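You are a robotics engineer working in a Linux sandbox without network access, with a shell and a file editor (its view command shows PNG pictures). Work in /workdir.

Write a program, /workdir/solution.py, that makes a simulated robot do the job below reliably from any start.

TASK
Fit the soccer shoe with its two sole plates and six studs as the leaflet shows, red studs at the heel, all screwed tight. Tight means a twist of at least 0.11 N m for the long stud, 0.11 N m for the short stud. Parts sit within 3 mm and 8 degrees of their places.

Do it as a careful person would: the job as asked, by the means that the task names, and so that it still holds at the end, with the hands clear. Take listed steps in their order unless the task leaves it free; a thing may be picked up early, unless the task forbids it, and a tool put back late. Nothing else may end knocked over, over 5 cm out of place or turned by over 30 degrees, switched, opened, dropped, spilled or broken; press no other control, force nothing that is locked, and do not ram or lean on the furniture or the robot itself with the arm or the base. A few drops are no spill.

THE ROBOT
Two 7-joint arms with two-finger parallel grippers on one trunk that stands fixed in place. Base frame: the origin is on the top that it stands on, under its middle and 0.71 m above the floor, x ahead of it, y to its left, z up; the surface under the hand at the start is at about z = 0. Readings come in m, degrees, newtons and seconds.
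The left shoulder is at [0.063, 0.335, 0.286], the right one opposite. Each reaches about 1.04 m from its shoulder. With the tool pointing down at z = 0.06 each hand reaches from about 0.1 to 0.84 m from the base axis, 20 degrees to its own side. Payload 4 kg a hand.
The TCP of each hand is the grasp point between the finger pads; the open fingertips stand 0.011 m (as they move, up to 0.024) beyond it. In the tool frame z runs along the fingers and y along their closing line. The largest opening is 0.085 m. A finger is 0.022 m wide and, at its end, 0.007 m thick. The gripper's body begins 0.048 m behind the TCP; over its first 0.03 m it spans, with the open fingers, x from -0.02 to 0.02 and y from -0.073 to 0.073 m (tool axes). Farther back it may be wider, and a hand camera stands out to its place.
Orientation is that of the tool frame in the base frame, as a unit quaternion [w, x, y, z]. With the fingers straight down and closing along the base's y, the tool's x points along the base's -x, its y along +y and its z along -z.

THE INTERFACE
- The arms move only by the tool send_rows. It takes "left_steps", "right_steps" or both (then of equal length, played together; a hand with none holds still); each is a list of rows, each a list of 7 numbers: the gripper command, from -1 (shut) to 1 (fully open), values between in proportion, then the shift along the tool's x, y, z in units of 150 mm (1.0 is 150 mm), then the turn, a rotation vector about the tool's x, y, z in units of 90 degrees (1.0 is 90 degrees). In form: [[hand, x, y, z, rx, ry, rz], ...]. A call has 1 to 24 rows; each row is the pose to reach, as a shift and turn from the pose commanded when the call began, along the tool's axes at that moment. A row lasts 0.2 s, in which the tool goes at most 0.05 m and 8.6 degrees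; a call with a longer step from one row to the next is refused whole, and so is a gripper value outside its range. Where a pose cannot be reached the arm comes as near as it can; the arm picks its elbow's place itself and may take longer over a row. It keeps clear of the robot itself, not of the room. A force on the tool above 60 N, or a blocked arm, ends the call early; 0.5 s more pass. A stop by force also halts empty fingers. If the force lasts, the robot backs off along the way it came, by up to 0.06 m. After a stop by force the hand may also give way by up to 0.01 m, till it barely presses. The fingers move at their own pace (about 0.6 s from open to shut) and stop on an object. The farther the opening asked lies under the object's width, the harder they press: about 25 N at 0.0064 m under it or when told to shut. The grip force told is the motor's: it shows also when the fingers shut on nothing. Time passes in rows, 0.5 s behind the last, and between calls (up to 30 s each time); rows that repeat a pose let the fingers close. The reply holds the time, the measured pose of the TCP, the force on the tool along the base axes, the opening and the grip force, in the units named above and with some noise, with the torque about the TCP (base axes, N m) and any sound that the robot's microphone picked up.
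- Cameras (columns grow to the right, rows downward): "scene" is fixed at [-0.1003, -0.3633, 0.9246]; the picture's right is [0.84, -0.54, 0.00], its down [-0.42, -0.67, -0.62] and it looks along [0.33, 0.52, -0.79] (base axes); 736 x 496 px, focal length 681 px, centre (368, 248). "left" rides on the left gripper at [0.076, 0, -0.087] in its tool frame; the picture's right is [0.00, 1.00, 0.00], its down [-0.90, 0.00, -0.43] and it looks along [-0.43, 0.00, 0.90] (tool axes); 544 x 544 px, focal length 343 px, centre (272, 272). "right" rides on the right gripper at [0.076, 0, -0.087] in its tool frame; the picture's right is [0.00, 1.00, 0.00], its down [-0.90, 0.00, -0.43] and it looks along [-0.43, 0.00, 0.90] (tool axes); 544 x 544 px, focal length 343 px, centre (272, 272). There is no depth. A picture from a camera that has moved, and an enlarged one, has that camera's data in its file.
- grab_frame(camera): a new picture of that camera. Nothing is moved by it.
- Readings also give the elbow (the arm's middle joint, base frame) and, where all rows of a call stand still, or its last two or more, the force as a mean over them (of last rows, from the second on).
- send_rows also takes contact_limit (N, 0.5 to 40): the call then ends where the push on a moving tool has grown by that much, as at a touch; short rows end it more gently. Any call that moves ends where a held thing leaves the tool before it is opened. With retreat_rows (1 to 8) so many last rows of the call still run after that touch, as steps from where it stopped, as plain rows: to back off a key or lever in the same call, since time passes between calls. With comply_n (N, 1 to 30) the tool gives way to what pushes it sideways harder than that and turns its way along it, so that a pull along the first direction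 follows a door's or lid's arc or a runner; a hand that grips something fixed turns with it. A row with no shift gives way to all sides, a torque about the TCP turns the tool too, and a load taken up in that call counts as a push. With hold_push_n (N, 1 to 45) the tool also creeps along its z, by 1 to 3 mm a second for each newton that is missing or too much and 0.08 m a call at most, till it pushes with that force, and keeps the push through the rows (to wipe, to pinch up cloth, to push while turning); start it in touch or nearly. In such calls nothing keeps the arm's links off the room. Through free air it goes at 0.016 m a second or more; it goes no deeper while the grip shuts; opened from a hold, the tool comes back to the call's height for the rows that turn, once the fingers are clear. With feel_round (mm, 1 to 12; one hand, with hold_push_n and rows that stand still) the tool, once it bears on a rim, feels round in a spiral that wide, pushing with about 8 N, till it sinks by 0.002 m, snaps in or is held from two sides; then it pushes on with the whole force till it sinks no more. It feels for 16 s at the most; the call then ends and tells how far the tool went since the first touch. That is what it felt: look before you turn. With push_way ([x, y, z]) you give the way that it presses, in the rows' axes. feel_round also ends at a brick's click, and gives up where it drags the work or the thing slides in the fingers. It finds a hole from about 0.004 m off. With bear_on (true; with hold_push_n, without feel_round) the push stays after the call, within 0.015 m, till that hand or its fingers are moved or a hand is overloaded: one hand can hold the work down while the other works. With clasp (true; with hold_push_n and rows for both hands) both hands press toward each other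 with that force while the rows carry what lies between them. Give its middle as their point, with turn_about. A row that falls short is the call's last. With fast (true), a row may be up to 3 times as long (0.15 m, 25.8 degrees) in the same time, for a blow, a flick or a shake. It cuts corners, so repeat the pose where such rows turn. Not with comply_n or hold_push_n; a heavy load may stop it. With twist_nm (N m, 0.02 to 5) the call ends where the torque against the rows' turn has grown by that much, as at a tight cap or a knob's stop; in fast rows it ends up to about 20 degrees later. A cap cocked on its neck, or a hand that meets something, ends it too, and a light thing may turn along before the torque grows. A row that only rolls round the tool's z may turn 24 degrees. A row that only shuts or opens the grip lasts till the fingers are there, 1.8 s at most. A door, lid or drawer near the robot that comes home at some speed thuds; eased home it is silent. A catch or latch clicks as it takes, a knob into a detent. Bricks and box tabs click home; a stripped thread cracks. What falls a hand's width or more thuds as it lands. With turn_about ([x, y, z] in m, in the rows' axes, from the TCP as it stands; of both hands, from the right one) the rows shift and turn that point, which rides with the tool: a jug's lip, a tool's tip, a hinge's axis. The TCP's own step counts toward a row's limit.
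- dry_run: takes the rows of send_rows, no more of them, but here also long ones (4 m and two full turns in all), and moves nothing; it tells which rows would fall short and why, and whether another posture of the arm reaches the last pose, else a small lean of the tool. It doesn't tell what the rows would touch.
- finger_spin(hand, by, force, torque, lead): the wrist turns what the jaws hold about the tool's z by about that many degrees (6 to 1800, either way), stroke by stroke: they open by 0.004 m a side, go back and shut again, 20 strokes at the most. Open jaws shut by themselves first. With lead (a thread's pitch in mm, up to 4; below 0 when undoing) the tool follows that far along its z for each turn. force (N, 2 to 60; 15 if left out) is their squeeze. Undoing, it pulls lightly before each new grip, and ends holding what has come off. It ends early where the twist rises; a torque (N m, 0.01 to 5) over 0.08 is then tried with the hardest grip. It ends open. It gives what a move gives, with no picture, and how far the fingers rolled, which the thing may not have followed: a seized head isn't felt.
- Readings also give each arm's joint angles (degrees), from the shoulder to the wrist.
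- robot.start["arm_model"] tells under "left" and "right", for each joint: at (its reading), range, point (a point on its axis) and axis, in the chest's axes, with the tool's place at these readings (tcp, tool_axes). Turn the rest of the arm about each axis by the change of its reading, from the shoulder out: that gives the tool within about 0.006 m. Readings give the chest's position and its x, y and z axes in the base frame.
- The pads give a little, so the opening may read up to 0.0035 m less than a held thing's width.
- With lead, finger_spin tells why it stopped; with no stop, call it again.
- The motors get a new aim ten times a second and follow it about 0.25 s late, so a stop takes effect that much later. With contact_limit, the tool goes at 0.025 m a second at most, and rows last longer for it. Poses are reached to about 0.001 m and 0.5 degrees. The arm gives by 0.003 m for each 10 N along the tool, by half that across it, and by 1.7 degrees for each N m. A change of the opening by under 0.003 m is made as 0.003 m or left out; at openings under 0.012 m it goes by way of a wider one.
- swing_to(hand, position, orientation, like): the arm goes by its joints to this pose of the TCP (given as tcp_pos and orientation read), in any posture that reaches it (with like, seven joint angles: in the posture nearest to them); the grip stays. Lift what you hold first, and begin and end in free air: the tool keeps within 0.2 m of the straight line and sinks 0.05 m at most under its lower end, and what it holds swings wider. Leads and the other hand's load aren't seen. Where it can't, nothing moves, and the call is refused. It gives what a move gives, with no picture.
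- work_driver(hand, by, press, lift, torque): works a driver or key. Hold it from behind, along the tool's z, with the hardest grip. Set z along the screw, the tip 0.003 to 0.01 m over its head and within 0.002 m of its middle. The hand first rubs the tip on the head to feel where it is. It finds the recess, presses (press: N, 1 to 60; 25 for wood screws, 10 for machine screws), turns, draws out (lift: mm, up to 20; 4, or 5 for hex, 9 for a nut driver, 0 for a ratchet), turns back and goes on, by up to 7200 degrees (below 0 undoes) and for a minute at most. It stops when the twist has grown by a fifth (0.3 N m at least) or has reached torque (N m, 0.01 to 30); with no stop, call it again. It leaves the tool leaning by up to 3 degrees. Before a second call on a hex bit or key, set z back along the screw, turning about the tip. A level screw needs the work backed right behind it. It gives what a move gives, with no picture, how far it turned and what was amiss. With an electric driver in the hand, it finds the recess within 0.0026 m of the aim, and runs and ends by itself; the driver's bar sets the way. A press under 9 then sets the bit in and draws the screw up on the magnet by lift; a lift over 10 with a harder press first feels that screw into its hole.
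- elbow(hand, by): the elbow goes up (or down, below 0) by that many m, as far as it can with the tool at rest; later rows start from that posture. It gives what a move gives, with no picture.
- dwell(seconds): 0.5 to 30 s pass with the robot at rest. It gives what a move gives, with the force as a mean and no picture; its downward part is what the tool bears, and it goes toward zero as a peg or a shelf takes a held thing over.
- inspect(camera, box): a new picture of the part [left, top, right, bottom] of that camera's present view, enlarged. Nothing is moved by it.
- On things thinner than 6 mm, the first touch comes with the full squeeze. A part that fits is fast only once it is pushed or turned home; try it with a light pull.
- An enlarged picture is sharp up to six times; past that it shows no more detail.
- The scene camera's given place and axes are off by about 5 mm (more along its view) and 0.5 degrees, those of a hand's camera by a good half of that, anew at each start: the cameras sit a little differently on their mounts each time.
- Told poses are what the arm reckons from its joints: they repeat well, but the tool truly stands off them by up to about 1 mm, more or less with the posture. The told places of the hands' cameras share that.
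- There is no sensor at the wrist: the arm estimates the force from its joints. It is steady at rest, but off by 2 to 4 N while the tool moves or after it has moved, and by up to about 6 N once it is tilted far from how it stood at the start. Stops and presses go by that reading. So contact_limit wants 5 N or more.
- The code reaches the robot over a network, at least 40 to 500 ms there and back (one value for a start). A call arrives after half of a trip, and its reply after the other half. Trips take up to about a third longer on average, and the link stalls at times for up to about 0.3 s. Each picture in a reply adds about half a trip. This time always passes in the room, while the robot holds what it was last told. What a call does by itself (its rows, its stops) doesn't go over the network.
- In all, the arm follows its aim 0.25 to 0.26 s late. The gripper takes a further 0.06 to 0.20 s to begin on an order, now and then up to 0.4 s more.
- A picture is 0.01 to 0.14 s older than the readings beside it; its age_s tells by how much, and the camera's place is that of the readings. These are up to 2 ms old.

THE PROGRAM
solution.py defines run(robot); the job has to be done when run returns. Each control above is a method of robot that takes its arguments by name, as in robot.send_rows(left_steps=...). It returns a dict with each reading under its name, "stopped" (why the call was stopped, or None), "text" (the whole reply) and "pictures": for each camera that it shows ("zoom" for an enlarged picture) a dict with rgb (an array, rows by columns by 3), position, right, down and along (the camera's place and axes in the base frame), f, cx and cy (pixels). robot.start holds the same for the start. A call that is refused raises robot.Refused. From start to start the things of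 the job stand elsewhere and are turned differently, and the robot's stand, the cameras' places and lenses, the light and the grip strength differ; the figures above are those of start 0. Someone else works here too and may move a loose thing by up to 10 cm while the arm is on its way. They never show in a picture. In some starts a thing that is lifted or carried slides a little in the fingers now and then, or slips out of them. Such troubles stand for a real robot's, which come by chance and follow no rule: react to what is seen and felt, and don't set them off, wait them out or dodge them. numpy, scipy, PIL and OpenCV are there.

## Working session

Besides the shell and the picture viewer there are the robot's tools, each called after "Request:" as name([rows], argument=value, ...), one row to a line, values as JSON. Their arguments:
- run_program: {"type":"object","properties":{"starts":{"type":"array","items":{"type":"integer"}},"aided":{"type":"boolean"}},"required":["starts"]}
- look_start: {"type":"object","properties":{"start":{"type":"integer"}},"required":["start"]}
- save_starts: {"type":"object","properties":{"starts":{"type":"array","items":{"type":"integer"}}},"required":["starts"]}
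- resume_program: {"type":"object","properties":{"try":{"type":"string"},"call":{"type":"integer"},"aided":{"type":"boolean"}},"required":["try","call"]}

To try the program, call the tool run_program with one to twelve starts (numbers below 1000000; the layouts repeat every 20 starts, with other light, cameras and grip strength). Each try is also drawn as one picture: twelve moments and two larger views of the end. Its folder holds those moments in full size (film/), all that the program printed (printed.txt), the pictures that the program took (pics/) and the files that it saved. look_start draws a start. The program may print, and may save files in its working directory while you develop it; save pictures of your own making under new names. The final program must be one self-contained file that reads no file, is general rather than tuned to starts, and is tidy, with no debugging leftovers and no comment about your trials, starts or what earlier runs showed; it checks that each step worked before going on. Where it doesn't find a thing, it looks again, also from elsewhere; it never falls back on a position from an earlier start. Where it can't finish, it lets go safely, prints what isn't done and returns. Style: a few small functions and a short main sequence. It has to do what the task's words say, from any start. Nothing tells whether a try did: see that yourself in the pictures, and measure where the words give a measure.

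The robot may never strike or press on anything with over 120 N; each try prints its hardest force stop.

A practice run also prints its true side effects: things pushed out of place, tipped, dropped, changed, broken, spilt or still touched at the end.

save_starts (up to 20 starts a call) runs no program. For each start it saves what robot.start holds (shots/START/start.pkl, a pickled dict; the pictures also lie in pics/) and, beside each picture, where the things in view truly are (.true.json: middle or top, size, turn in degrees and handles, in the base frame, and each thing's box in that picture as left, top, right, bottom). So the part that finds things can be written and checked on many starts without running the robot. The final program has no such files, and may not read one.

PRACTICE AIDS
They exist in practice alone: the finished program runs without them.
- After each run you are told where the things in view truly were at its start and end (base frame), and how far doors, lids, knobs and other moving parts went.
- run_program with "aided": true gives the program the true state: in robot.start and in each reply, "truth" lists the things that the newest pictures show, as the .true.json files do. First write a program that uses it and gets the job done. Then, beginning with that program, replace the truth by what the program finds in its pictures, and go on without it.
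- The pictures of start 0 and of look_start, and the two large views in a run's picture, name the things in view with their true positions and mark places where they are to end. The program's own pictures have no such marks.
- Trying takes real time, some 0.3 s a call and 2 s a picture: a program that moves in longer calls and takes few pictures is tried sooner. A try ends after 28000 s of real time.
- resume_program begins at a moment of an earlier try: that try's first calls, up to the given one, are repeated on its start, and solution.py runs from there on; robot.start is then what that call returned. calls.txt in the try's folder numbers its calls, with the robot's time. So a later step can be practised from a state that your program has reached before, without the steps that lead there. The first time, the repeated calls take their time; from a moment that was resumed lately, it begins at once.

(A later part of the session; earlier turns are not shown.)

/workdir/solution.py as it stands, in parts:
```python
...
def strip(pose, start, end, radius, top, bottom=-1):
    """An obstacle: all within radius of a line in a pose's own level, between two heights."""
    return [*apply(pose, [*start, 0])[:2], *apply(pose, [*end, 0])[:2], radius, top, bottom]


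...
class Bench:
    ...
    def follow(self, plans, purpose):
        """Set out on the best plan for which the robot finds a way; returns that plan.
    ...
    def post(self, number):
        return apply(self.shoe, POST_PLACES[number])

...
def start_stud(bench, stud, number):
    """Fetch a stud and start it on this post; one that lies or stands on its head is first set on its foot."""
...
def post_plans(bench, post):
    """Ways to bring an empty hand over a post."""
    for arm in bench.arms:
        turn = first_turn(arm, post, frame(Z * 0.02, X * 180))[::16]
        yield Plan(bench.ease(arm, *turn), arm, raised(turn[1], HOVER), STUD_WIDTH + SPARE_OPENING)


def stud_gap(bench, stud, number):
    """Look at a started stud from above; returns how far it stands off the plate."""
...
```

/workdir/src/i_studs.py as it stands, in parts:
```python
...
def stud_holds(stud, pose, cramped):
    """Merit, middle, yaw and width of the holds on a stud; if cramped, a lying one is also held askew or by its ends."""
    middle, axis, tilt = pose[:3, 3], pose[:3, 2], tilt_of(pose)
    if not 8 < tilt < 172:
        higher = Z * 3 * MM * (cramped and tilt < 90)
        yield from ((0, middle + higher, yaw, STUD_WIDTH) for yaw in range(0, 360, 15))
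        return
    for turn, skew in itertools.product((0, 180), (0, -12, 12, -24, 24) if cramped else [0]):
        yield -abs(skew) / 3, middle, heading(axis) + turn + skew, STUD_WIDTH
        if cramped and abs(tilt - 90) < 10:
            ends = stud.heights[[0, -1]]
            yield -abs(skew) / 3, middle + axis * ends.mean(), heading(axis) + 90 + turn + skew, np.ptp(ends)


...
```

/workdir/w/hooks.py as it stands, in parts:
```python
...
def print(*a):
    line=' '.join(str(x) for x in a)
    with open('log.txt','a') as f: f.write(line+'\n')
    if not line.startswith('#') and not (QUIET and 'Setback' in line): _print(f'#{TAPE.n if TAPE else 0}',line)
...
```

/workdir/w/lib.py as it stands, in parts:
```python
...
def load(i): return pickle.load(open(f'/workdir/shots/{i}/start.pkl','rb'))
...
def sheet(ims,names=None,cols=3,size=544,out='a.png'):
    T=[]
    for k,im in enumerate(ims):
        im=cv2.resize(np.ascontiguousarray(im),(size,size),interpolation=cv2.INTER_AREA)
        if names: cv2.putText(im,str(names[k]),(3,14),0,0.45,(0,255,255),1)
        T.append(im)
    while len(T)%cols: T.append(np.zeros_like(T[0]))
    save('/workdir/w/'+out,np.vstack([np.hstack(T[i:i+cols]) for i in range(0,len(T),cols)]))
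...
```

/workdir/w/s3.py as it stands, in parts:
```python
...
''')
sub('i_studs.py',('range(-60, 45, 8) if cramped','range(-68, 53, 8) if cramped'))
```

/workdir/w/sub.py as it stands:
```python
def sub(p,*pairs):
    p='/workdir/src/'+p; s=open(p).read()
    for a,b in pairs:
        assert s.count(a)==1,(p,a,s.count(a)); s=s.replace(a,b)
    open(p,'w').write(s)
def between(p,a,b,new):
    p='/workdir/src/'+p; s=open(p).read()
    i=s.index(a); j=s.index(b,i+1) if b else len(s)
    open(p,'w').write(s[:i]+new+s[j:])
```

```bash
cd /workdir; cat > w/join.py <<'E'
import glob,sys
parts=[open(f).read().strip('\n') for f in sorted(glob.glob('/workdir/src/[a-z]_*.py'))]
print('\n\n\n'.join(parts))
E
cat > w/mk.sh <<'E'
#!/bin/bash
# mk.sh final | mk.sh [experiment.py]
cd /workdir
python w/join.py > solution.py
if [ "$1" != final ]; then cat w/dev.py w/hooks.py $1 >> solution.py; fi
python -m py_compile solution.py && wc -l solution.py; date
E
cd w; python - <<'E'
from sub import *
sub('i_studs.py',('"""Merit, middle, yaw and width of the holds on a stud; if cramped, a lying one is also held askew or by its ends."""','"""Merit, middle, yaw and width of holds on a stud; if cramped, a lying one is also held askew or by its ends."""'))
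E
cd ..; w/mk.sh final; python w/tidy.py; cp -r src w/src_032
```

```text
1688 solution.py
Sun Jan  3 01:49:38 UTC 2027
long outline 25
```

Request:
run_program(starts=[20,21,22,23,24,25,26,27,28,29,30,31])

```text
start 20: the program ran to its end; ended at 1799 s after 431 calls; force stops 0; side effects: none; picture: runs/032_start20/film.png
truly, at the start (base frame, m): heel plate middle [0.353, 0.33, 0.013], turned -14.0 degrees; clamped soccer shoe middle [0.342, 0.1, 0.086], turned -90.0 degrees; forefoot plate middle [0.305, -0.126, 0.013], turned -81.0 degrees; long stud middle [0.194, 0.204, 0.016], turned -115.0 degrees; long stud middle [0.125, -0.017, 0.01], turned 16.0 degrees; short stud middle [0.241, 0.239, 0.013], turned 10.0 degrees; short stud middle [0.179, 0.133, 0.013], turned -53.0 degrees; short stud middle [0.161, 0.063, 0.007], turned 4.0 degrees; short stud middle [0.221, -0.083, 0.013], turned -177.0 degrees; front short carton flap middle [0.525, -0.171, 0.145], turned to -0.0 degrees (shut 0.0, open 160.0); left long carton flap middle [0.678, -0.097, 0.15], turned to 0.0 degrees (shut 0.0, open 160.0); packing tape middle [0.681, -0.163, 0.147], its own corners [[0.457, -0.138, 0.106], [0.461, -0.21, 0.106], [0.905, -0.189, 0.106], [0.901, -0.117, 0.106]], 90% lying open; stud leaflet middle [0.561, 0.347, 0.264], turned -89.0 degrees; Tempo Run packing slip middle [0.693, -0.163, 0.126], its own corners [[0.556, -0.274, 0.126], [0.835, -0.267, 0.127], [0.83, -0.051, 0.127], [0.551, -0.059, 0.126]], 100% lying open; right long carton flap middle [0.684, -0.23, 0.15], turned to 0.0 degrees (shut 0.0, open 160.0); shipping carton middle [0.681, -0.163, 0.074], turned -87.0 degrees
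truly, at the end (base frame, m): heel plate middle [0.343, 0.198, 0.163], turned -91.0 degrees; clamped soccer shoe middle [0.343, 0.1, 0.086], turned -90.0 degrees; forefoot plate middle [0.343, 0.067, 0.163], turned -90.0 degrees; long stud middle [0.363, 0.212, 0.169], turned -118.0 degrees; long stud middle [0.323, 0.212, 0.169], turned -31.0 degrees; short stud middle [0.374, 0.036, 0.167], turned 60.0 degrees; short stud middle [0.367, 0.096, 0.167], turned -33.0 degrees; short stud middle [0.319, 0.096, 0.167], turned 20.0 degrees; short stud middle [0.312, 0.036, 0.167], turned -159.0 degrees; stud leaflet middle [0.561, 0.347, 0.264], turned -89.0 degrees; red t-shirt middle [0.224, 0.779, 0.04], its own corners (two of the hem, then the upper outer ends) [[0.305, 0.734, 0.006], [0.137, 0.709, 0.016], [0.16, 0.766, 0.005], [0.26, 0.779, 0.005]], the middle of its top edge [0.137, 0.839, 0.01], 19% lying open; shoe box lid middle [0.627, 0.337, 0.125], turned to -0.0 degrees (shut 0.0, open 165.0)
truly, parts that move: front short carton flap turns from 0 (shut) to 160 (open) degrees: -0 at the start, -0 to -0 on the way, -0 at the end; left long carton flap turns from 0 (shut) to 160 (open) degrees: 0 at the start, 0 to 0 on the way, 0 at the end; right long carton flap turns from 0 (shut) to 160 (open) degrees: 0 at the start, 0 to 0 on the way, 0 at the end; shoe box lid turns from 0 (shut) to 165 (open) degrees: -0 at the start, -0 to -0 on the way, -0 at the end
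Setback: the red stud is no longer where it was
The shoe is fitted.

start 21: the program ran to its end; ended at 1949 s after 474 calls; force stops 0; side effects: none; picture: runs/032_start21/film.png
truly, at the start (base frame, m): heel plate middle [0.382, 0.327, 0.013], turned -170.0 degrees; clamped soccer shoe middle [0.342, 0.1, 0.086], turned -90.0 degrees; forefoot plate middle [0.337, -0.112, 0.013], turned -90.0 degrees; long stud middle [0.16, 0.215, 0.008], turned 96.0 degrees; long stud middle [0.141, 0.038, 0.01], turned 123.0 degrees; short stud middle [0.184, 0.286, 0.013], turned -134.0 degrees; short stud middle [0.17, 0.157, 0.01], turned 98.0 degrees; short stud middle [0.232, 0.07, 0.013], turned -90.0 degrees; short stud middle [0.178, -0.04, 0.013], turned -128.0 degrees; stud leaflet middle [0.59, 0.361, 0.264], turned -94.0 degrees; front short carton flap middle [0.525, -0.171, 0.145], turned to -0.0 degrees (shut 0.0, open 160.0); shoe box lid middle [0.655, 0.346, 0.125], turned to -0.0 degrees (shut 0.0, open 165.0); left long carton flap middle [0.678, -0.097, 0.15], turned to 0.0 degrees (shut 0.0, open 160.0); packing tape middle [0.681, -0.163, 0.147], its own corners [[0.457, -0.138, 0.106], [0.461, -0.21, 0.106], [0.905, -0.189, 0.106], [0.901, -0.117, 0.106]], 90% lying open; shoe box middle [0.655, 0.36, 0.064], turned -91.0 degrees
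truly, at the end (base frame, m): heel plate middle [0.343, 0.199, 0.163], turned -89.0 degrees; clamped soccer shoe middle [0.343, 0.101, 0.086], turned -90.0 degrees; forefoot plate middle [0.343, 0.068, 0.163], turned -90.0 degrees; long stud middle [0.363, 0.213, 0.169], turned 180.0 degrees; long stud middle [0.323, 0.213, 0.169], turned 168.0 degrees; short stud middle [0.367, 0.097, 0.167], turned 10.0 degrees; short stud middle [0.319, 0.097, 0.167], turned 103.0 degrees; short stud middle [0.374, 0.037, 0.167], turned -54.0 degrees; short stud middle [0.312, 0.037, 0.167], turned -92.0 degrees; stud leaflet middle [0.59, 0.361, 0.264], turned -94.0 degrees; red t-shirt middle [0.224, 0.779, 0.04], its own corners (two of the hem, then the upper outer ends) [[0.305, 0.734, 0.006], [0.137, 0.709, 0.016], [0.16, 0.766, 0.005], [0.26, 0.779, 0.005]], the middle of its top edge [0.137, 0.839, 0.01], 19% lying open; shoe box lid middle [0.655, 0.346, 0.125], turned to -0.0 degrees (shut 0.0, open 165.0)
truly, parts that move: front short carton flap turns from 0 (shut) to 160 (open) degrees: -0 at the start, -0 to -0 on the way, -0 at the end; shoe box lid turns from 0 (shut) to 165 (open) degrees: -0 at the start, -0 to -0 on the way, -0 at the end; left long carton flap turns from 0 (shut) to 160 (open) degrees: 0 at the start, 0 to 0 on the way, 0 at the end; right long carton flap turns from 0 (shut) to 160 (open) degrees: 0 at the start, 0 to 0 on the way, 0 at the end
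Setback: the forefoot plate is no longer where it was
The shoe is fitted.

start 22: the program ran to its end; ended at 1763 s after 412 calls; force stops 0; side effects: none; picture: runs/032_start22/film.png
truly, at the start (base frame, m): heel plate middle [0.337, 0.215, 0.013], turned -90.0 degrees; clamped soccer shoe middle [0.342, 0.0, 0.086], turned -90.0 degrees; forefoot plate middle [0.311, -0.222, 0.013], turned 176.0 degrees; long stud middle [0.163, 0.132, 0.01], turned -145.0 degrees; long stud middle [0.156, -0.153, 0.008], turned -77.0 degrees; short stud middle [0.19, 0.189, 0.013], turned -19.0 degrees; short stud middle [0.232, 0.03, 0.013], turned -90.0 degrees; short stud middle [0.183, -0.033, 0.013], turned -156.0 degrees; short stud middle [0.216, -0.089, 0.013], turned 116.0 degrees; front short carton flap middle [0.525, -0.271, 0.145], turned to -0.0 degrees (shut 0.0, open 160.0); stud leaflet middle [0.585, 0.258, 0.264], turned -95.0 degrees; packing tape middle [0.681, -0.263, 0.147], its own corners [[0.457, -0.238, 0.106], [0.461, -0.31, 0.106], [0.905, -0.289, 0.106], [0.901, -0.217, 0.106]], 90% lying open; left long carton flap middle [0.678, -0.197, 0.15], turned to 0.0 degrees (shut 0.0, open 160.0); right long carton flap middle [0.684, -0.33, 0.15], turned to 0.0 degrees (shut 0.0, open 160.0); Tempo Run packing slip middle [0.693, -0.263, 0.126], its own corners [[0.556, -0.374, 0.126], [0.835, -0.367, 0.127], [0.83, -0.151, 0.127], [0.551, -0.158, 0.126]], 100% lying open; shoe box lid middle [0.65, 0.242, 0.125], turned to -0.0 degrees (shut 0.0, open 165.0)
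truly, at the end (base frame, m): heel plate middle [0.341, 0.097, 0.163], turned -89.0 degrees; clamped soccer shoe middle [0.34, -0.001, 0.086], turned -90.0 degrees; forefoot plate middle [0.341, -0.036, 0.163], turned -90.0 degrees; long stud middle [0.361, 0.111, 0.169], turned -155.0 degrees; long stud middle [0.321, 0.111, 0.169], turned 148.0 degrees; short stud middle [0.371, -0.066, 0.167], turned -40.0 degrees; short stud middle [0.309, -0.065, 0.167], turned -103.0 degrees; short stud middle [0.364, -0.005, 0.167], turned -174.0 degrees; short stud middle [0.316, -0.005, 0.167], turned 123.0 degrees; red t-shirt middle [0.223, 0.679, 0.04], its own corners (two of the hem, then the upper outer ends) [[0.305, 0.634, 0.006], [0.137, 0.61, 0.016], [0.16, 0.666, 0.005], [0.26, 0.679, 0.005]], the middle of its top edge [0.137, 0.739, 0.01], 19% lying open; stud leaflet middle [0.585, 0.258, 0.264], turned -95.0 degrees
truly, parts that move: front short carton flap turns from 0 (shut) to 160 (open) degrees: -0 at the start, -0 to -0 on the way, -0 at the end; left long carton flap turns from 0 (shut) to 160 (open) degrees: 0 at the start, 0 to 0 on the way, 0 at the end; right long carton flap turns from 0 (shut) to 160 (open) degrees: 0 at the start, 0 to 0 on the way, 0 at the end; shoe box lid turns from 0 (shut) to 165 (open) degrees: -0 at the start, -0 to -0 on the way, -0 at the end
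The shoe is fitted.

start 23: the program ran to its end; ended at 1714 s after 406 calls; force stops 0; side effects: none; picture: runs/032_start23/film.png
truly, at the start (base frame, m): heel plate middle [0.355, 0.159, 0.013], turned -7.0 degrees; clamped soccer shoe middle [0.342, -0.05, 0.086], turned -90.0 degrees; forefoot plate middle [0.337, -0.262, 0.013], turned -90.0 degrees; long stud middle [0.226, 0.077, 0.016], turned -61.0 degrees; long stud middle [0.186, -0.108, 0.016], turned -114.0 degrees; short stud middle [0.22, 0.121, 0.013], turned 93.0 degrees; short stud middle [0.227, -0.001, 0.013], turned 8.0 degrees; short stud middle [0.183, -0.046, 0.013], turned -153.0 degrees; short stud middle [0.113, -0.096, 0.007], turned 136.0 degrees; front short carton flap middle [0.525, -0.321, 0.145], turned to -0.0 degrees (shut 0.0, open 160.0); left long carton flap middle [0.678, -0.247, 0.15], turned to 0.0 degrees (shut 0.0, open 160.0); packing tape middle [0.681, -0.313, 0.147], its own corners [[0.457, -0.288, 0.106], [0.461, -0.36, 0.106], [0.905, -0.339, 0.106], [0.901, -0.267, 0.106]], 90% lying open; right long carton flap middle [0.684, -0.38, 0.15], turned to 0.0 degrees (shut 0.0, open 160.0); stud leaflet middle [0.566, 0.202, 0.264], turned -91.0 degrees; Tempo Run packing slip middle [0.693, -0.313, 0.126], its own corners [[0.556, -0.424, 0.126], [0.835, -0.417, 0.127], [0.83, -0.201, 0.127], [0.551, -0.209, 0.126]], 100% lying open; shipping carton middle [0.681, -0.313, 0.074], turned -87.0 degrees
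truly, at the end (base frame, m): heel plate middle [0.342, 0.049, 0.163], turned -90.0 degrees; clamped soccer shoe middle [0.342, -0.049, 0.086], turned -90.0 degrees; forefoot plate middle [0.341, -0.083, 0.163], turned -90.0 degrees; long stud middle [0.362, 0.063, 0.169], turned -35.0 degrees; long stud middle [0.322, 0.063, 0.169], turned 5.0 degrees; short stud middle [0.311, -0.113, 0.167], turned 107.0 degrees; short stud middle [0.373, -0.113, 0.167], turned 2.0 degrees; short stud middle [0.366, -0.053, 0.167], turned -130.0 degrees; short stud middle [0.318, -0.053, 0.167], turned 176.0 degrees; red t-shirt middle [0.224, 0.629, 0.04], its own corners (two of the hem, then the upper outer ends) [[0.305, 0.584, 0.006], [0.137, 0.559, 0.016], [0.16, 0.616, 0.005], [0.26, 0.629, 0.005]], the middle of its top edge [0.137, 0.689, 0.01], 19% lying open; stud leaflet middle [0.566, 0.202, 0.264], turned -91.0 degrees; right long carton flap middle [0.684, -0.38, 0.15], turned to 0.0 degrees (shut 0.0, open 160.0)
truly, parts that move: front short carton flap turns from 0 (shut) to 160 (open) degrees: -0 at the start, -0 to -0 on the way, -0 at the end; left long carton flap turns from 0 (shut) to 160 (open) degrees: 0 at the start, 0 to 0 on the way, 0 at the end; right long carton flap turns from 0 (shut) to 160 (open) degrees: 0 at the start, 0 to 0 on the way, 0 at the end; shoe box lid turns from 0 (shut) to 165 (open) degrees: -0 at the start, -0 to -0 on the way, -0 at the end
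Setback: the forefoot plate is no longer where it was
The shoe is fitted.

start 24: the program ran to its end; ended at 1814 s after 444 calls; force stops 0; side effects: none; picture: runs/032_start24/film.png
truly, at the start (base frame, m): heel plate middle [0.384, 0.328, 0.013], turned -9.0 degrees; clamped soccer shoe middle [0.342, 0.1, 0.086], turned -90.0 degrees; forefoot plate middle [0.336, -0.138, 0.013], turned 40.0 degrees; long stud middle [0.244, 0.164, 0.016], turned 25.0 degrees; long stud middle [0.141, -0.033, 0.01], turned -156.0 degrees; short stud middle [0.239, 0.276, 0.013], turned 85.0 degrees; short stud middle [0.213, 0.118, 0.013], turned -70.0 degrees; short stud middle [0.166, 0.064, 0.007], turned 150.0 degrees; short stud middle [0.232, -0.05, 0.013], turned -90.0 degrees; stud leaflet middle [0.582, 0.355, 0.264], turned -91.0 degrees; front short carton flap middle [0.525, -0.171, 0.145], turned to -0.0 degrees (shut 0.0, open 160.0); cream work board middle [0.302, 0.1, 0.003], turned -90.0 degrees; left long carton flap middle [0.678, -0.097, 0.15], turned to 0.0 degrees (shut 0.0, open 160.0); packing tape middle [0.681, -0.163, 0.147], its own corners [[0.457, -0.138, 0.106], [0.461, -0.21, 0.106], [0.905, -0.189, 0.106], [0.901, -0.117, 0.106]], 90% lying open; shoe box lid middle [0.648, 0.343, 0.125], turned to -0.0 degrees (shut 0.0, open 165.0)
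truly, at the end (base frame, m): heel plate middle [0.342, 0.199, 0.163], turned -90.0 degrees; clamped soccer shoe middle [0.342, 0.101, 0.086], turned -90.0 degrees; forefoot plate middle [0.343, 0.067, 0.163], turned -90.0 degrees; long stud middle [0.323, 0.213, 0.169], turned 31.0 degrees; long stud middle [0.363, 0.213, 0.169], turned -62.0 degrees; short stud middle [0.366, 0.097, 0.167], turned 93.0 degrees; short stud middle [0.311, 0.037, 0.167], turned -56.0 degrees; short stud middle [0.318, 0.097, 0.167], turned 161.0 degrees; short stud middle [0.373, 0.037, 0.167], turned -76.0 degrees; stud leaflet middle [0.582, 0.355, 0.264], turned -91.0 degrees; red t-shirt middle [0.224, 0.779, 0.04], its own corners (two of the hem, then the upper outer ends) [[0.305, 0.734, 0.006], [0.137, 0.709, 0.016], [0.16, 0.766, 0.005], [0.26, 0.779, 0.005]], the middle of its top edge [0.137, 0.839, 0.01], 19% lying open; shoe box lid middle [0.648, 0.343, 0.125], turned to -0.0 degrees (shut 0.0, open 165.0)
truly, parts that move: front short carton flap turns from 0 (shut) to 160 (open) degrees: -0 at the start, -0 to -0 on the way, -0 at the end; left long carton flap turns from 0 (shut) to 160 (open) degrees: 0 at the start, 0 to 0 on the way, 0 at the end; shoe box lid turns from 0 (shut) to 165 (open) degrees: -0 at the start, -0 to -0 on the way, -0 at the end; right long carton flap turns from 0 (shut) to 160 (open) degrees: 0 at the start, 0 to 0 on the way, 0 at the end
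Setback: the red stud is no longer where it was
The shoe is fitted.

start 25: the program ran to its end; ended at 1885 s after 450 calls; force stops 0; side effects: none; picture: runs/032_start25/film.png
truly, at the start (base frame, m): heel plate middle [0.356, 0.236, 0.013], turned -4.0 degrees; clamped soccer shoe middle [0.342, 0.0, 0.086], turned -90.0 degrees; forefoot plate middle [0.337, -0.212, 0.013], turned -90.0 degrees; long stud middle [0.232, 0.09, 0.016], turned -90.0 degrees; long stud middle [0.111, -0.057, 0.01], turned 1.0 degrees; short stud middle [0.198, 0.117, 0.013], turned 150.0 degrees; short stud middle [0.151, 0.077, 0.007], turned 62.0 degrees; short stud middle [0.178, -0.023, 0.013], turned -14.0 degrees; short stud middle [0.16, -0.189, 0.007], turned 37.0 degrees; stud leaflet middle [0.605, 0.257, 0.264], turned -96.0 degrees; front short carton flap middle [0.525, -0.271, 0.145], turned to -0.0 degrees (shut 0.0, open 160.0); cream work board middle [0.302, 0.0, 0.003], turned -90.0 degrees; shoe box lid middle [0.67, 0.24, 0.125], turned to -0.0 degrees (shut 0.0, open 165.0); left long carton flap middle [0.678, -0.197, 0.15], turned to 0.0 degrees (shut 0.0, open 160.0)
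truly, at the end (base frame, m): heel plate middle [0.341, 0.098, 0.163], turned -90.0 degrees; clamped soccer shoe middle [0.341, 0.0, 0.086], turned -90.0 degrees; forefoot plate middle [0.341, -0.034, 0.163], turned -90.0 degrees; long stud middle [0.362, 0.112, 0.169], turned -90.0 degrees; long stud middle [0.322, 0.112, 0.169], turned 80.0 degrees; short stud middle [0.372, -0.064, 0.167], turned 134.0 degrees; short stud middle [0.317, -0.004, 0.167], turned -87.0 degrees; short stud middle [0.31, -0.064, 0.167], turned 25.0 degrees; short stud middle [0.365, -0.004, 0.167], turned 106.0 degrees; red t-shirt middle [0.224, 0.679, 0.04], its own corners (two of the hem, then the upper outer ends) [[0.305, 0.634, 0.006], [0.137, 0.609, 0.016], [0.16, 0.666, 0.005], [0.26, 0.679, 0.005]], the middle of its top edge [0.137, 0.739, 0.01], 19% lying open; stud leaflet middle [0.605, 0.257, 0.264], turned -96.0 degrees; right long carton flap middle [0.684, -0.33, 0.15], turned to 0.0 degrees (shut 0.0, open 160.0)
truly, parts that move: front short carton flap turns from 0 (shut) to 160 (open) degrees: -0 at the start, -0 to -0 on the way, -0 at the end; shoe box lid turns from 0 (shut) to 165 (open) degrees: -0 at the start, -0 to -0 on the way, -0 at the end; left long carton flap turns from 0 (shut) to 160 (open) degrees: 0 at the start, 0 to 0 on the way, 0 at the end; right long carton flap turns from 0 (shut) to 160 (open) degrees: 0 at the start, 0 to 0 on the way, 0 at the end
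The shoe is fitted.

start 26: the program ran to its end; ended at 1742 s after 382 calls; force stops 0; side effects: none; picture: runs/032_start26/film.png
truly, at the start (base frame, m): heel plate middle [0.32, 0.189, 0.013], turned -77.0 degrees; clamped soccer shoe middle [0.292, -0.05, 0.086], turned -90.0 degrees; forefoot plate middle [0.259, -0.292, 0.013], turned -91.0 degrees; long stud middle [0.158, 0.027, 0.016], turned -63.0 degrees; long stud middle [0.054, -0.114, 0.01], turned -114.0 degrees; short stud middle [0.178, 0.142, 0.013], turned -149.0 degrees; short stud middle [0.192, -0.03, 0.013], turned -90.0 degrees; short stud middle [0.154, -0.073, 0.013], turned 149.0 degrees; stud leaflet middle [0.573, 0.206, 0.264], turned -95.0 degrees; shoe box lid middle [0.638, 0.189, 0.125], turned to -0.0 degrees (shut 0.0, open 165.0); front short carton flap middle [0.475, -0.321, 0.145], turned to -0.0 degrees (shut 0.0, open 160.0); right long carton flap middle [0.634, -0.38, 0.15], turned to 0.0 degrees (shut 0.0, open 160.0); shoe box middle [0.639, 0.204, 0.064], turned -93.0 degrees; packing tape middle [0.631, -0.313, 0.147], its own corners [[0.407, -0.288, 0.106], [0.411, -0.36, 0.106], [0.855, -0.339, 0.106], [0.851, -0.267, 0.106]], 90% lying open; left long carton flap middle [0.628, -0.247, 0.15], turned to 0.0 degrees (shut 0.0, open 160.0); Tempo Run packing slip middle [0.643, -0.313, 0.126], its own corners [[0.506, -0.424, 0.126], [0.785, -0.417, 0.127], [0.78, -0.201, 0.127], [0.501, -0.208, 0.126]], 100% lying open
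truly, at the end (base frame, m): heel plate middle [0.291, 0.049, 0.163], turned -90.0 degrees; clamped soccer shoe middle [0.291, -0.05, 0.086], turned -90.0 degrees; forefoot plate middle [0.29, -0.084, 0.163], turned -90.0 degrees; long stud middle [0.311, 0.062, 0.169], turned -45.0 degrees; long stud middle [0.271, 0.062, 0.169], turned -32.0 degrees; short stud middle [0.26, -0.114, 0.167], turned -148.0 degrees; short stud middle [0.315, -0.054, 0.167], turned 124.0 degrees; short stud middle [0.267, -0.054, 0.167], turned -82.0 degrees; short stud middle [0.322, -0.114, 0.167], turned -98.0 degrees; red t-shirt middle [0.173, 0.629, 0.04], its own corners (two of the hem, then the upper outer ends) [[0.255, 0.584, 0.006], [0.087, 0.56, 0.016], [0.11, 0.616, 0.005], [0.21, 0.629, 0.005]], the middle of its top edge [0.087, 0.689, 0.01], 19% lying open; right long carton flap middle [0.634, -0.38, 0.15], turned to 0.0 degrees (shut 0.0, open 160.0); packing tape middle [0.631, -0.313, 0.147], its own corners [[0.407, -0.288, 0.106], [0.411, -0.36, 0.106], [0.855, -0.339, 0.106], [0.851, -0.267, 0.106]], 90% lying open; stud leaflet middle [0.573, 0.206, 0.264], turned -95.0 degrees
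truly, parts that move: shoe box lid turns from 0 (shut) to 165 (open) degrees: -0 at the start, -0 to -0 on the way, -0 at the end; front short carton flap turns from 0 (shut) to 160 (open) degrees: -0 at the start, -0 to -0 on the way, -0 at the end; right long carton flap turns from 0 (shut) to 160 (open) degrees: 0 at the start, 0 to 0 on the way, 0 at the end; left long carton flap turns from 0 (shut) to 160 (open) degrees: 0 at the start, 0 to 0 on the way, 0 at the end
The shoe is fitted.

start 27: the program ran to its end; ended at 2032 s after 570 calls; force stops 0; side effects: none; picture: runs/032_start27/film.png
truly, at the start (base frame, m): heel plate middle [0.337, 0.315, 0.013], turned -90.0 degrees; clamped soccer shoe middle [0.323, 0.1, 0.086], turned -94.0 degrees; forefoot plate middle [0.337, -0.112, 0.013], turned -90.0 degrees; long stud middle [0.161, 0.231, 0.01], turned 174.0 degrees; short stud middle [0.186, 0.278, 0.013], turned -150.0 degrees; short stud middle [0.185, 0.173, 0.013], turned -43.0 degrees; short stud middle [0.128, 0.007, 0.007], turned -86.0 degrees; short stud middle [0.159, -0.073, 0.007], turned 96.0 degrees; stud leaflet middle [0.559, 0.351, 0.264], turned -90.0 degrees; front short carton flap middle [0.525, -0.171, 0.145], turned to -0.0 degrees (shut 0.0, open 160.0); shoe box lid middle [0.625, 0.34, 0.125], turned to -0.0 degrees (shut 0.0, open 165.0); cream work board middle [0.302, 0.1, 0.003], turned -90.0 degrees; left long carton flap middle [0.678, -0.097, 0.15], turned to 0.0 degrees (shut 0.0, open 160.0); packing tape middle [0.681, -0.163, 0.147], its own corners [[0.457, -0.138, 0.106], [0.461, -0.21, 0.106], [0.905, -0.189, 0.106], [0.901, -0.117, 0.106]], 90% lying open; shoe box middle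 [0.624, 0.355, 0.064], turned -88.0 degrees; right long carton flap middle [0.684, -0.23, 0.15], turned to 0.0 degrees (shut 0.0, open 160.0)
truly, at the end (base frame, m): heel plate middle [0.33, 0.198, 0.163], turned -94.0 degrees; clamped soccer shoe middle [0.323, 0.1, 0.086], turned -94.0 degrees; forefoot plate middle [0.321, 0.067, 0.163], turned -94.0 degrees; long stud middle [0.311, 0.213, 0.169], turned 0.0 degrees; long stud middle [0.351, 0.211, 0.169], turned 133.0 degrees; short stud middle [0.288, 0.039, 0.167], turned 23.0 degrees; short stud middle [0.349, 0.034, 0.167], turned -31.0 degrees; short stud middle [0.347, 0.095, 0.167], turned -9.0 degrees; short stud middle [0.299, 0.098, 0.167], turned 171.0 degrees; stud leaflet middle [0.559, 0.351, 0.264], turned -90.0 degrees; red t-shirt middle [0.224, 0.779, 0.04], its own corners (two of the hem, then the upper outer ends) [[0.305, 0.734, 0.006], [0.137, 0.709, 0.016], [0.16, 0.766, 0.005], [0.26, 0.779, 0.005]], the middle of its top edge [0.137, 0.839, 0.01], 19% lying open; shoe box lid middle [0.625, 0.34, 0.125], turned to -0.0 degrees (shut 0.0, open 165.0); shoe box middle [0.624, 0.355, 0.064], turned -88.0 degrees
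truly, parts that move: front short carton flap turns from 0 (shut) to 160 (open) degrees: -0 at the start, -0 to -0 on the way, -0 at the end; shoe box lid turns from 0 (shut) to 165 (open) degrees: -0 at the start, -0 to -0 on the way, -0 at the end; left long carton flap turns from 0 (shut) to 160 (open) degrees: 0 at the start, 0 to 0 on the way, 0 at the end; right long carton flap turns from 0 (shut) to 160 (open) degrees: 0 at the start, 0 to 0 on the way, 0 at the end
Setback: the red stud is no longer where it was
Setback: the red stud is no longer where it was
Setback: the red stud is no longer where it was
The shoe is fitted.

start 28: the program ran to its end; ended at 2035 s after 532 calls; force stops 0; side effects: none; picture: runs/032_start28/film.png
truly, at the start (base frame, m): heel plate middle [0.382, 0.232, 0.013], turned 110.0 degrees; clamped soccer shoe middle [0.342, 0.0, 0.086], turned -90.0 degrees; forefoot plate middle [0.337, -0.212, 0.013], turned -90.0 degrees; long stud middle [0.247, 0.077, 0.016], turned 77.0 degrees; long stud middle [0.154, -0.017, 0.008], turned 85.0 degrees; short stud middle [0.21, 0.142, 0.013], turned -78.0 degrees; short stud middle [0.195, 0.02, 0.013], turned 124.0 degrees; short stud middle [0.23, -0.067, 0.013], turned 22.0 degrees; short stud middle [0.202, -0.182, 0.013], turned 140.0 degrees; stud leaflet middle [0.591, 0.247, 0.264], turned -90.0 degrees; front short carton flap middle [0.525, -0.271, 0.145], turned to -0.0 degrees (shut 0.0, open 160.0); cream work board middle [0.302, 0.0, 0.003], turned -90.0 degrees; shoe box lid middle [0.657, 0.237, 0.125], turned to -0.0 degrees (shut 0.0, open 165.0); left long carton flap middle [0.678, -0.197, 0.15], turned to 0.0 degrees (shut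 0.0, open 160.0); packing tape middle [0.681, -0.263, 0.147], its own corners [[0.457, -0.238, 0.106], [0.461, -0.31, 0.106], [0.905, -0.289, 0.106], [0.901, -0.217, 0.106]], 90% lying open
truly, at the end (base frame, m): heel plate middle [0.343, 0.099, 0.163], turned -90.0 degrees; clamped soccer shoe middle [0.343, 0.001, 0.086], turned -90.0 degrees; forefoot plate middle [0.343, -0.033, 0.163], turned -90.0 degrees; long stud middle [0.323, 0.113, 0.169], turned 67.0 degrees; long stud middle [0.363, 0.113, 0.169], turned 133.0 degrees; short stud middle [0.312, -0.063, 0.167], turned -92.0 degrees; short stud middle [0.367, -0.003, 0.167], turned 149.0 degrees; short stud middle [0.319, -0.003, 0.167], turned -136.0 degrees; short stud middle [0.374, -0.063, 0.167], turned -165.0 degrees; red t-shirt middle [0.223, 0.679, 0.04], its own corners (two of the hem, then the upper outer ends) [[0.305, 0.634, 0.006], [0.137, 0.61, 0.016], [0.16, 0.666, 0.005], [0.26, 0.679, 0.005]], the middle of its top edge [0.137, 0.739, 0.01], 19% lying open; front short carton flap middle [0.525, -0.271, 0.145], turned to -0.0 degrees (shut 0.0, open 160.0); stud leaflet middle [0.591, 0.247, 0.264], turned -90.0 degrees
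truly, parts that move: front short carton flap turns from 0 (shut) to 160 (open) degrees: -0 at the start, -0 to -0 on the way, -0 at the end; shoe box lid turns from 0 (shut) to 165 (open) degrees: -0 at the start, -0 to -0 on the way, -0 at the end; left long carton flap turns from 0 (shut) to 160 (open) degrees: 0 at the start, 0 to 0 on the way, 0 at the end; right long carton flap turns from 0 (shut) to 160 (open) degrees: 0 at the start, 0 to 0 on the way, 0 at the end
Setback: the heel plate is no longer where it was
Setback: the forefoot plate slipped out of the fingers
Setback: the red stud slipped out of the fingers
The shoe is fitted.

start 29: the program ran to its end; ended at 1743 s after 390 calls; force stops 0; side effects: none; picture: runs/032_start29/film.png
truly, at the start (base frame, m): heel plate middle [0.393, 0.255, 0.013], turned 90.0 degrees; clamped soccer shoe middle [0.342, 0.05, 0.086], turned -90.0 degrees; forefoot plate middle [0.337, -0.162, 0.013], turned -90.0 degrees; long stud middle [0.212, 0.128, 0.016], turned 34.0 degrees; long stud middle [0.207, -0.031, 0.016], turned 151.0 degrees; short stud middle [0.207, 0.224, 0.013], turned 64.0 degrees; short stud middle [0.18, 0.083, 0.013], turned 110.0 degrees; short stud middle [0.178, 0.039, 0.013], turned 62.0 degrees; short stud middle [0.152, -0.1, 0.007], turned 176.0 degrees; stud leaflet middle [0.558, 0.301, 0.264], turned -90.0 degrees; front short carton flap middle [0.525, -0.221, 0.145], turned to -0.0 degrees (shut 0.0, open 160.0); shoe box lid middle [0.624, 0.291, 0.125], turned to -0.0 degrees (shut 0.0, open 165.0); cream work board middle [0.302, 0.05, 0.003], turned -90.0 degrees; left long carton flap middle [0.678, -0.147, 0.15], turned to 0.0 degrees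 (shut 0.0, open 160.0); packing tape middle [0.681, -0.213, 0.147], its own corners [[0.457, -0.188, 0.106], [0.461, -0.26, 0.106], [0.905, -0.239, 0.106], [0.901, -0.167, 0.106]], 90% lying open
truly, at the end (base frame, m): heel plate middle [0.343, 0.147, 0.163], turned -91.0 degrees; clamped soccer shoe middle [0.342, 0.049, 0.086], turned -90.0 degrees; forefoot plate middle [0.341, 0.015, 0.163], turned -90.0 degrees; long stud middle [0.322, 0.162, 0.169], turned 40.0 degrees; long stud middle [0.362, 0.161, 0.169], turned -157.0 degrees; short stud middle [0.366, 0.045, 0.167], turned 141.0 degrees; short stud middle [0.372, -0.015, 0.167], turned 52.0 degrees; short stud middle [0.318, 0.046, 0.167], turned -128.0 degrees; stud leaflet middle [0.558, 0.301, 0.264], turned -90.0 degrees; red t-shirt middle [0.223, 0.729, 0.04], its own corners (two of the hem, then the upper outer ends) [[0.305, 0.684, 0.006], [0.137, 0.66, 0.016], [0.16, 0.716, 0.005], [0.26, 0.729, 0.005]], the middle of its top edge [0.137, 0.789, 0.01], 19% lying open; front short carton flap middle [0.525, -0.221, 0.145], turned to -0.0 degrees (shut 0.0, open 160.0); shoe box lid middle [0.624, 0.291, 0.125], turned to -0.0 degrees (shut 0.0, open 165.0)
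truly, parts that move: front short carton flap turns from 0 (shut) to 160 (open) degrees: -0 at the start, -0 to -0 on the way, -0 at the end; shoe box lid turns from 0 (shut) to 165 (open) degrees: -0 at the start, -0 to -0 on the way, -0 at the end; left long carton flap turns from 0 (shut) to 160 (open) degrees: 0 at the start, 0 to 0 on the way, 0 at the end; right long carton flap turns from 0 (shut) to 160 (open) degrees: 0 at the start, 0 to 0 on the way, 0 at the end
The shoe is fitted.

start 30: the program ran to its end; ended at 1795 s after 419 calls; force stops 0; side effects: none; picture: runs/032_start30/film.png
truly, at the start (base frame, m): heel plate middle [0.341, 0.315, 0.013], turned -90.0 degrees; clamped soccer shoe middle [0.345, 0.1, 0.086], turned -90.0 degrees; forefoot plate middle [0.338, -0.112, 0.013], turned -90.0 degrees; long stud middle [0.162, 0.16, 0.008], turned 73.0 degrees; long stud middle [0.161, 0.085, 0.01], turned -77.0 degrees; short stud middle [0.16, 0.234, 0.007], turned 4.0 degrees; short stud middle [0.235, 0.131, 0.013], turned -90.0 degrees; short stud middle [0.2, 0.101, 0.013], turned 65.0 degrees; short stud middle [0.137, -0.04, 0.007], turned -38.0 degrees; stud leaflet middle [0.57, 0.344, 0.264], turned -91.0 degrees; shoe box lid middle [0.636, 0.332, 0.125], turned to -0.0 degrees (shut 0.0, open 165.0); shoe box middle [0.635, 0.347, 0.064], turned -89.0 degrees; front short carton flap middle [0.525, -0.171, 0.145], turned to -0.0 degrees (shut 0.0, open 160.0); left long carton flap middle [0.678, -0.097, 0.15], turned to 0.0 degrees (shut 0.0, open 160.0); packing tape middle [0.681, -0.163, 0.147], its own corners [[0.457, -0.138, 0.106], [0.461, -0.21, 0.106], [0.905, -0.189, 0.106], [0.901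, -0.117, 0.106]], 90% lying open
truly, at the end (base frame, m): heel plate middle [0.345, 0.2, 0.163], turned -91.0 degrees; clamped soccer shoe middle [0.345, 0.101, 0.086], turned -90.0 degrees; forefoot plate middle [0.344, 0.068, 0.163], turned -90.0 degrees; long stud middle [0.366, 0.213, 0.169], turned 64.0 degrees; long stud middle [0.326, 0.213, 0.169], turned -66.0 degrees; short stud middle [0.369, 0.097, 0.167], turned -21.0 degrees; short stud middle [0.313, 0.038, 0.167], turned -83.0 degrees; short stud middle [0.375, 0.037, 0.167], turned 67.0 degrees; short stud middle [0.321, 0.097, 0.167], turned -54.0 degrees; stud leaflet middle [0.57, 0.344, 0.264], turned -91.0 degrees; red t-shirt middle [0.224, 0.779, 0.04], its own corners (two of the hem, then the upper outer ends) [[0.305, 0.734, 0.006], [0.137, 0.709, 0.016], [0.16, 0.766, 0.005], [0.26, 0.779, 0.005]], the middle of its top edge [0.137, 0.839, 0.01], 19% lying open; shoe box lid middle [0.636, 0.332, 0.125], turned to -0.0 degrees (shut 0.0, open 165.0)
truly, parts that move: shoe box lid turns from 0 (shut) to 165 (open) degrees: -0 at the start, -0 to -0 on the way, -0 at the end; front short carton flap turns from 0 (shut) to 160 (open) degrees: -0 at the start, -0 to -0 on the way, -0 at the end; left long carton flap turns from 0 (shut) to 160 (open) degrees: 0 at the start, 0 to 0 on the way, 0 at the end; right long carton flap turns from 0 (shut) to 160 (open) degrees: 0 at the start, 0 to 0 on the way, 0 at the end
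The shoe is fitted.

start 31: the program ran to its end; ended at 1746 s after 419 calls; force stops 0; side effects: none; picture: runs/032_start31/film.png
truly, at the start (base frame, m): heel plate middle [0.343, 0.237, 0.013], turned -93.0 degrees; clamped soccer shoe middle [0.357, 0.023, 0.086], turned 90.0 degrees; forefoot plate middle [0.319, -0.189, 0.013], turned -93.0 degrees; long stud middle [0.183, 0.14, 0.016], turned 10.0 degrees; long stud middle [0.17, -0.004, 0.016], turned 118.0 degrees; short stud middle [0.186, 0.192, 0.013], turned 34.0 degrees; short stud middle [0.218, 0.086, 0.013], turned -82.0 degrees; short stud middle [0.164, 0.049, 0.01], turned 62.0 degrees; short stud middle [0.178, -0.113, 0.013], turned 103.0 degrees; front short carton flap middle [0.525, -0.221, 0.145], turned to -0.0 degrees (shut 0.0, open 160.0); stud leaflet middle [0.597, 0.304, 0.264], turned -92.0 degrees; left long carton flap middle [0.678, -0.147, 0.15], turned to 0.0 degrees (shut 0.0, open 160.0); packing tape middle [0.681, -0.213, 0.147], its own corners [[0.457, -0.188, 0.106], [0.461, -0.26, 0.106], [0.905, -0.239, 0.106], [0.901, -0.167, 0.106]], 90% lying open; cream work board middle [0.296, 0.024, 0.003], turned -93.0 degrees; right long carton flap middle [0.684, -0.28, 0.15], turned to 0.0 degrees (shut 0.0, open 160.0); Tempo Run packing slip middle [0.693, -0.213, 0.126], its own corners [[0.556, -0.324, 0.126], [0.835, -0.317, 0.127], [0.83, -0.101, 0.127], [0.551, -0.109, 0.126]], 100% lying open
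truly, at the end (base frame, m): heel plate middle [0.356, -0.076, 0.163], turned 90.0 degrees; clamped soccer shoe middle [0.357, 0.023, 0.086], turned 89.0 degrees; forefoot plate middle [0.358, 0.057, 0.163], turned 89.0 degrees; long stud middle [0.336, -0.089, 0.169], turned 5.0 degrees; long stud middle [0.376, -0.09, 0.169], turned 140.0 degrees; short stud middle [0.389, 0.086, 0.167], turned 45.0 degrees; short stud middle [0.327, 0.087, 0.167], turned -67.0 degrees; short stud middle [0.381, 0.026, 0.167], turned 57.0 degrees; short stud middle [0.333, 0.027, 0.167], turned 134.0 degrees; red t-shirt middle [0.224, 0.729, 0.04], its own corners (two of the hem, then the upper outer ends) [[0.305, 0.684, 0.006], [0.137, 0.659, 0.016], [0.16, 0.716, 0.005], [0.26, 0.729, 0.005]], the middle of its top edge [0.137, 0.789, 0.01], 19% lying open; stud leaflet middle [0.597, 0.304, 0.264], turned -92.0 degrees; front short carton flap middle [0.525, -0.221, 0.145], turned to -0.0 degrees (shut 0.0, open 160.0)
truly, parts that move: front short carton flap turns from 0 (shut) to 160 (open) degrees: -0 at the start, -0 to -0 on the way, -0 at the end; left long carton flap turns from 0 (shut) to 160 (open) degrees: 0 at the start, 0 to 0 on the way, 0 at the end; right long carton flap turns from 0 (shut) to 160 (open) degrees: 0 at the start, 0 to 0 on the way, 0 at the end; shoe box lid turns from 0 (shut) to 165 (open) degrees: -0 at the start, -0 to -0 on the way, -0 at the end
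Setback: the heel plate is no longer where it was
The shoe is fitted.
```

View /workdir/runs/032_start29/film.png

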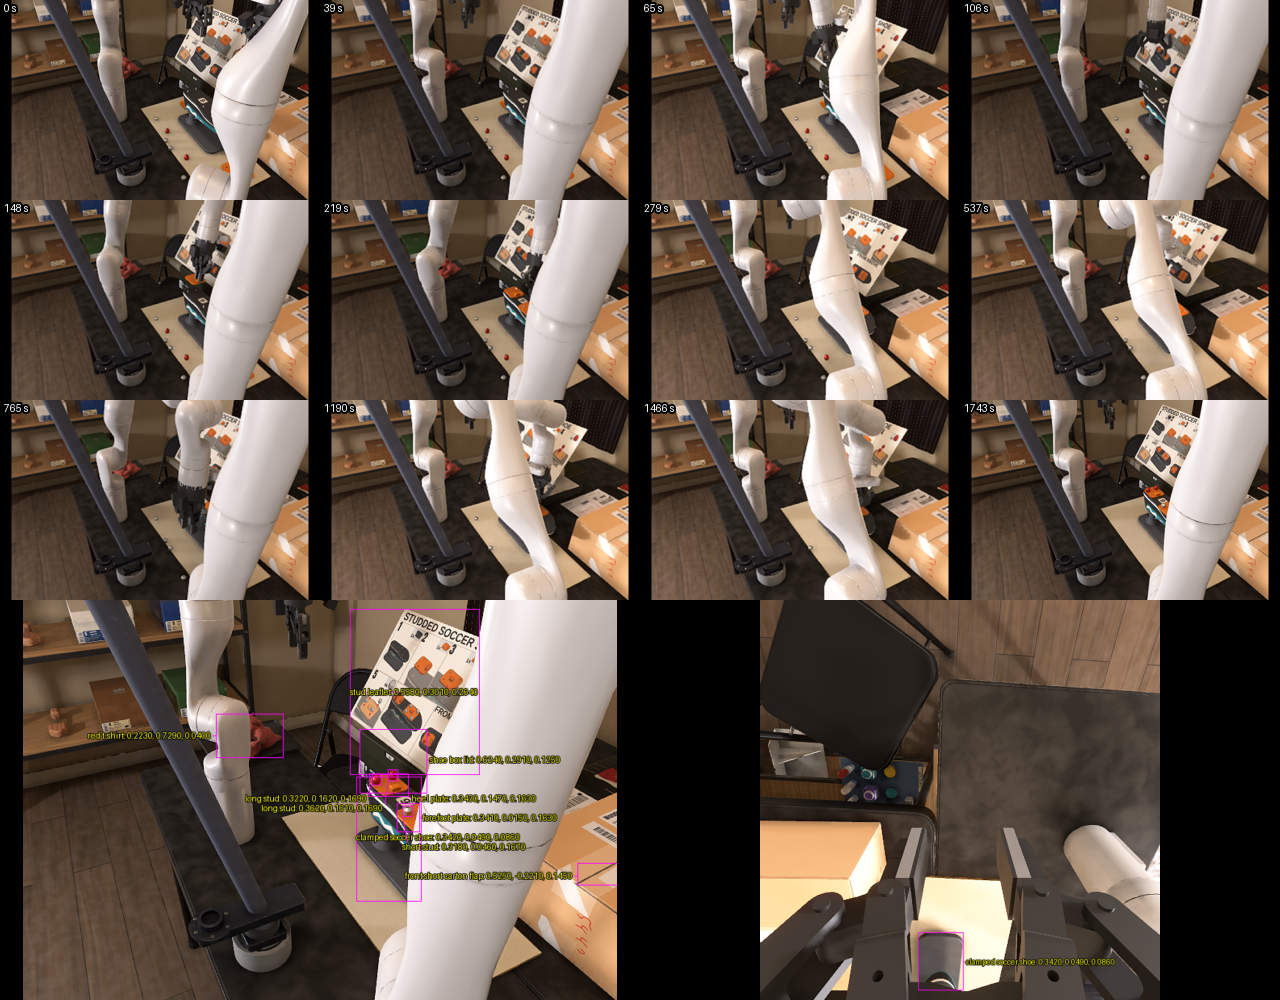

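```bash
cd /workdir; ls runs/032_start29 runs/032_start29/film; ls runs/032_start29/pics | tail -8; tail -12 runs/032_start29/calls.txt
```

```text
runs/032_start29:
calls.txt
film
film.png
pics
printed.txt
solution.py

runs/032_start29/film:
00_0s.png
01_39s.png
02_65s.png
03_106s.png
04_148s.png
05_219s.png
06_279s.png
07_537s.png
08_765s.png
09_1190s.png
10_1466s.png
11_1743s.png
404_zoom.json
404_zoom.png
414_zoom.json
414_zoom.png
425_zoom.json
425_zoom.png
437_zoom.json
437_zoom.png
379 1683.9 s finger_spin
380 1684.8 s send_rows
381 1719.7 s finger_spin
382 1720.8 s send_rows
383 1732.1 s finger_spin
384 1733.2 s send_rows
385 1734.3 s send_rows
386 1734.5 s inspect
387 1735.8 s send_rows
388 1736.8 s send_rows
389 1740.1 s swing_to
390 1743.2 s swing_to
```

```bash
cd /workdir/w; python - <<'E'
from lib import *
import os
fs=sorted(glob.glob('/workdir/runs/032_start29/pics/*_zoom.png'))[-12:]
ims=[];names=[]
for f in fs:
    j=json.load(open(f[:-4]+'.json')); 
    p=np.array(j['position']); d=np.array(j['along'])+np.array(j['right'])*(272-j['cx'])/j['f']+np.array(j['down'])*(272-j['cy'])/j['f']
    at=p+d*(0.165-p[2])/d[2]
    ims.append(cv2.imread(f)[...,::-1]); names.append(os.path.basename(f)[:3]+f' {at[:2].round(3)}')
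sheet(ims,names,cols=4,size=300)
E
```

```text
(no output)
```

View /workdir/w/a.png

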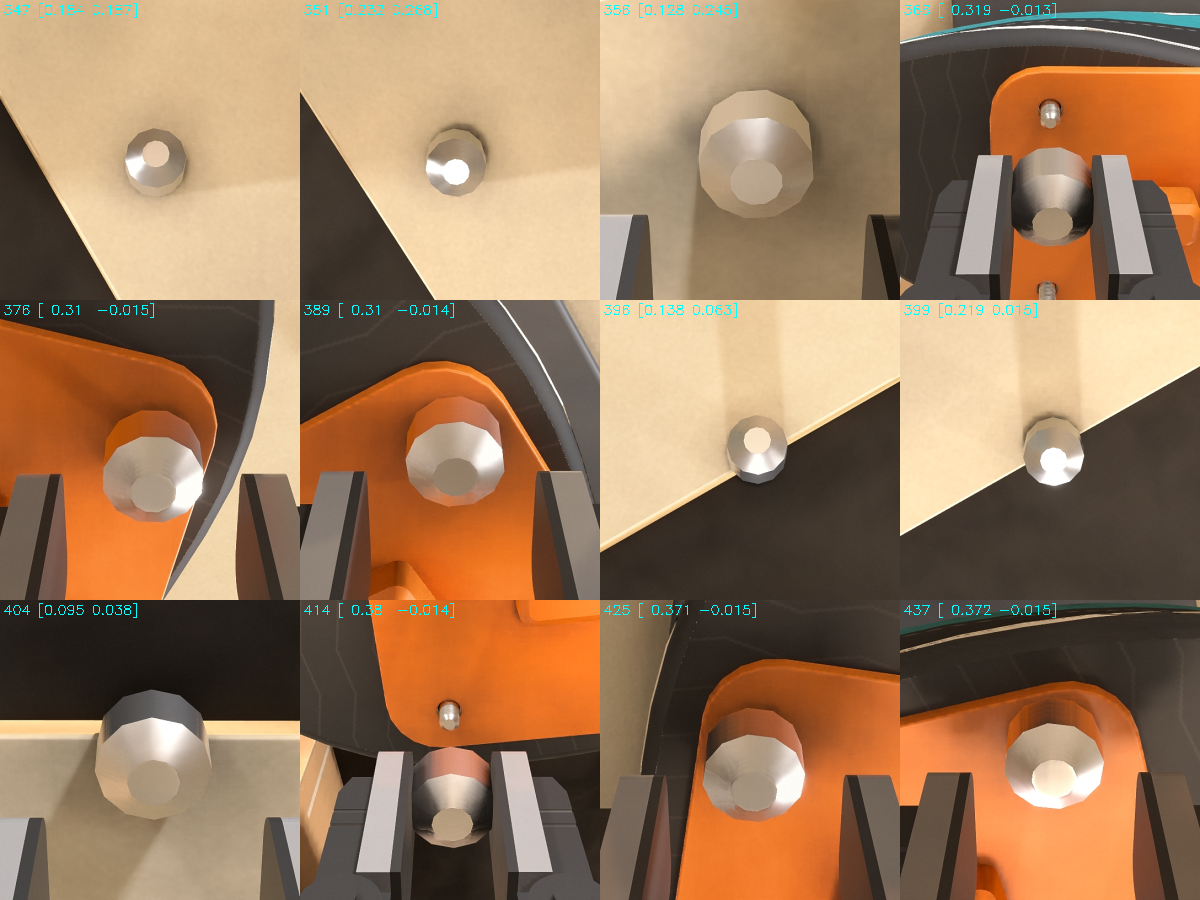

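```bash
cd /workdir; cp solution.py w/final_032.py; cat > w/e11.py <<'E'

def fit_stud(bench, stud, number):
    if number not in bench.started:
        start_stud(bench, stud, number)
        bench.started.add(number)
    else:
        bench.follow(post_plans(bench, bench.post(number)), f'place over post {number + 1}')
    stud_gap(bench, stud, number)
E
w/mk.sh w/e11.py
```

```text
1825 solution.py
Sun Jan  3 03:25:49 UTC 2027
```

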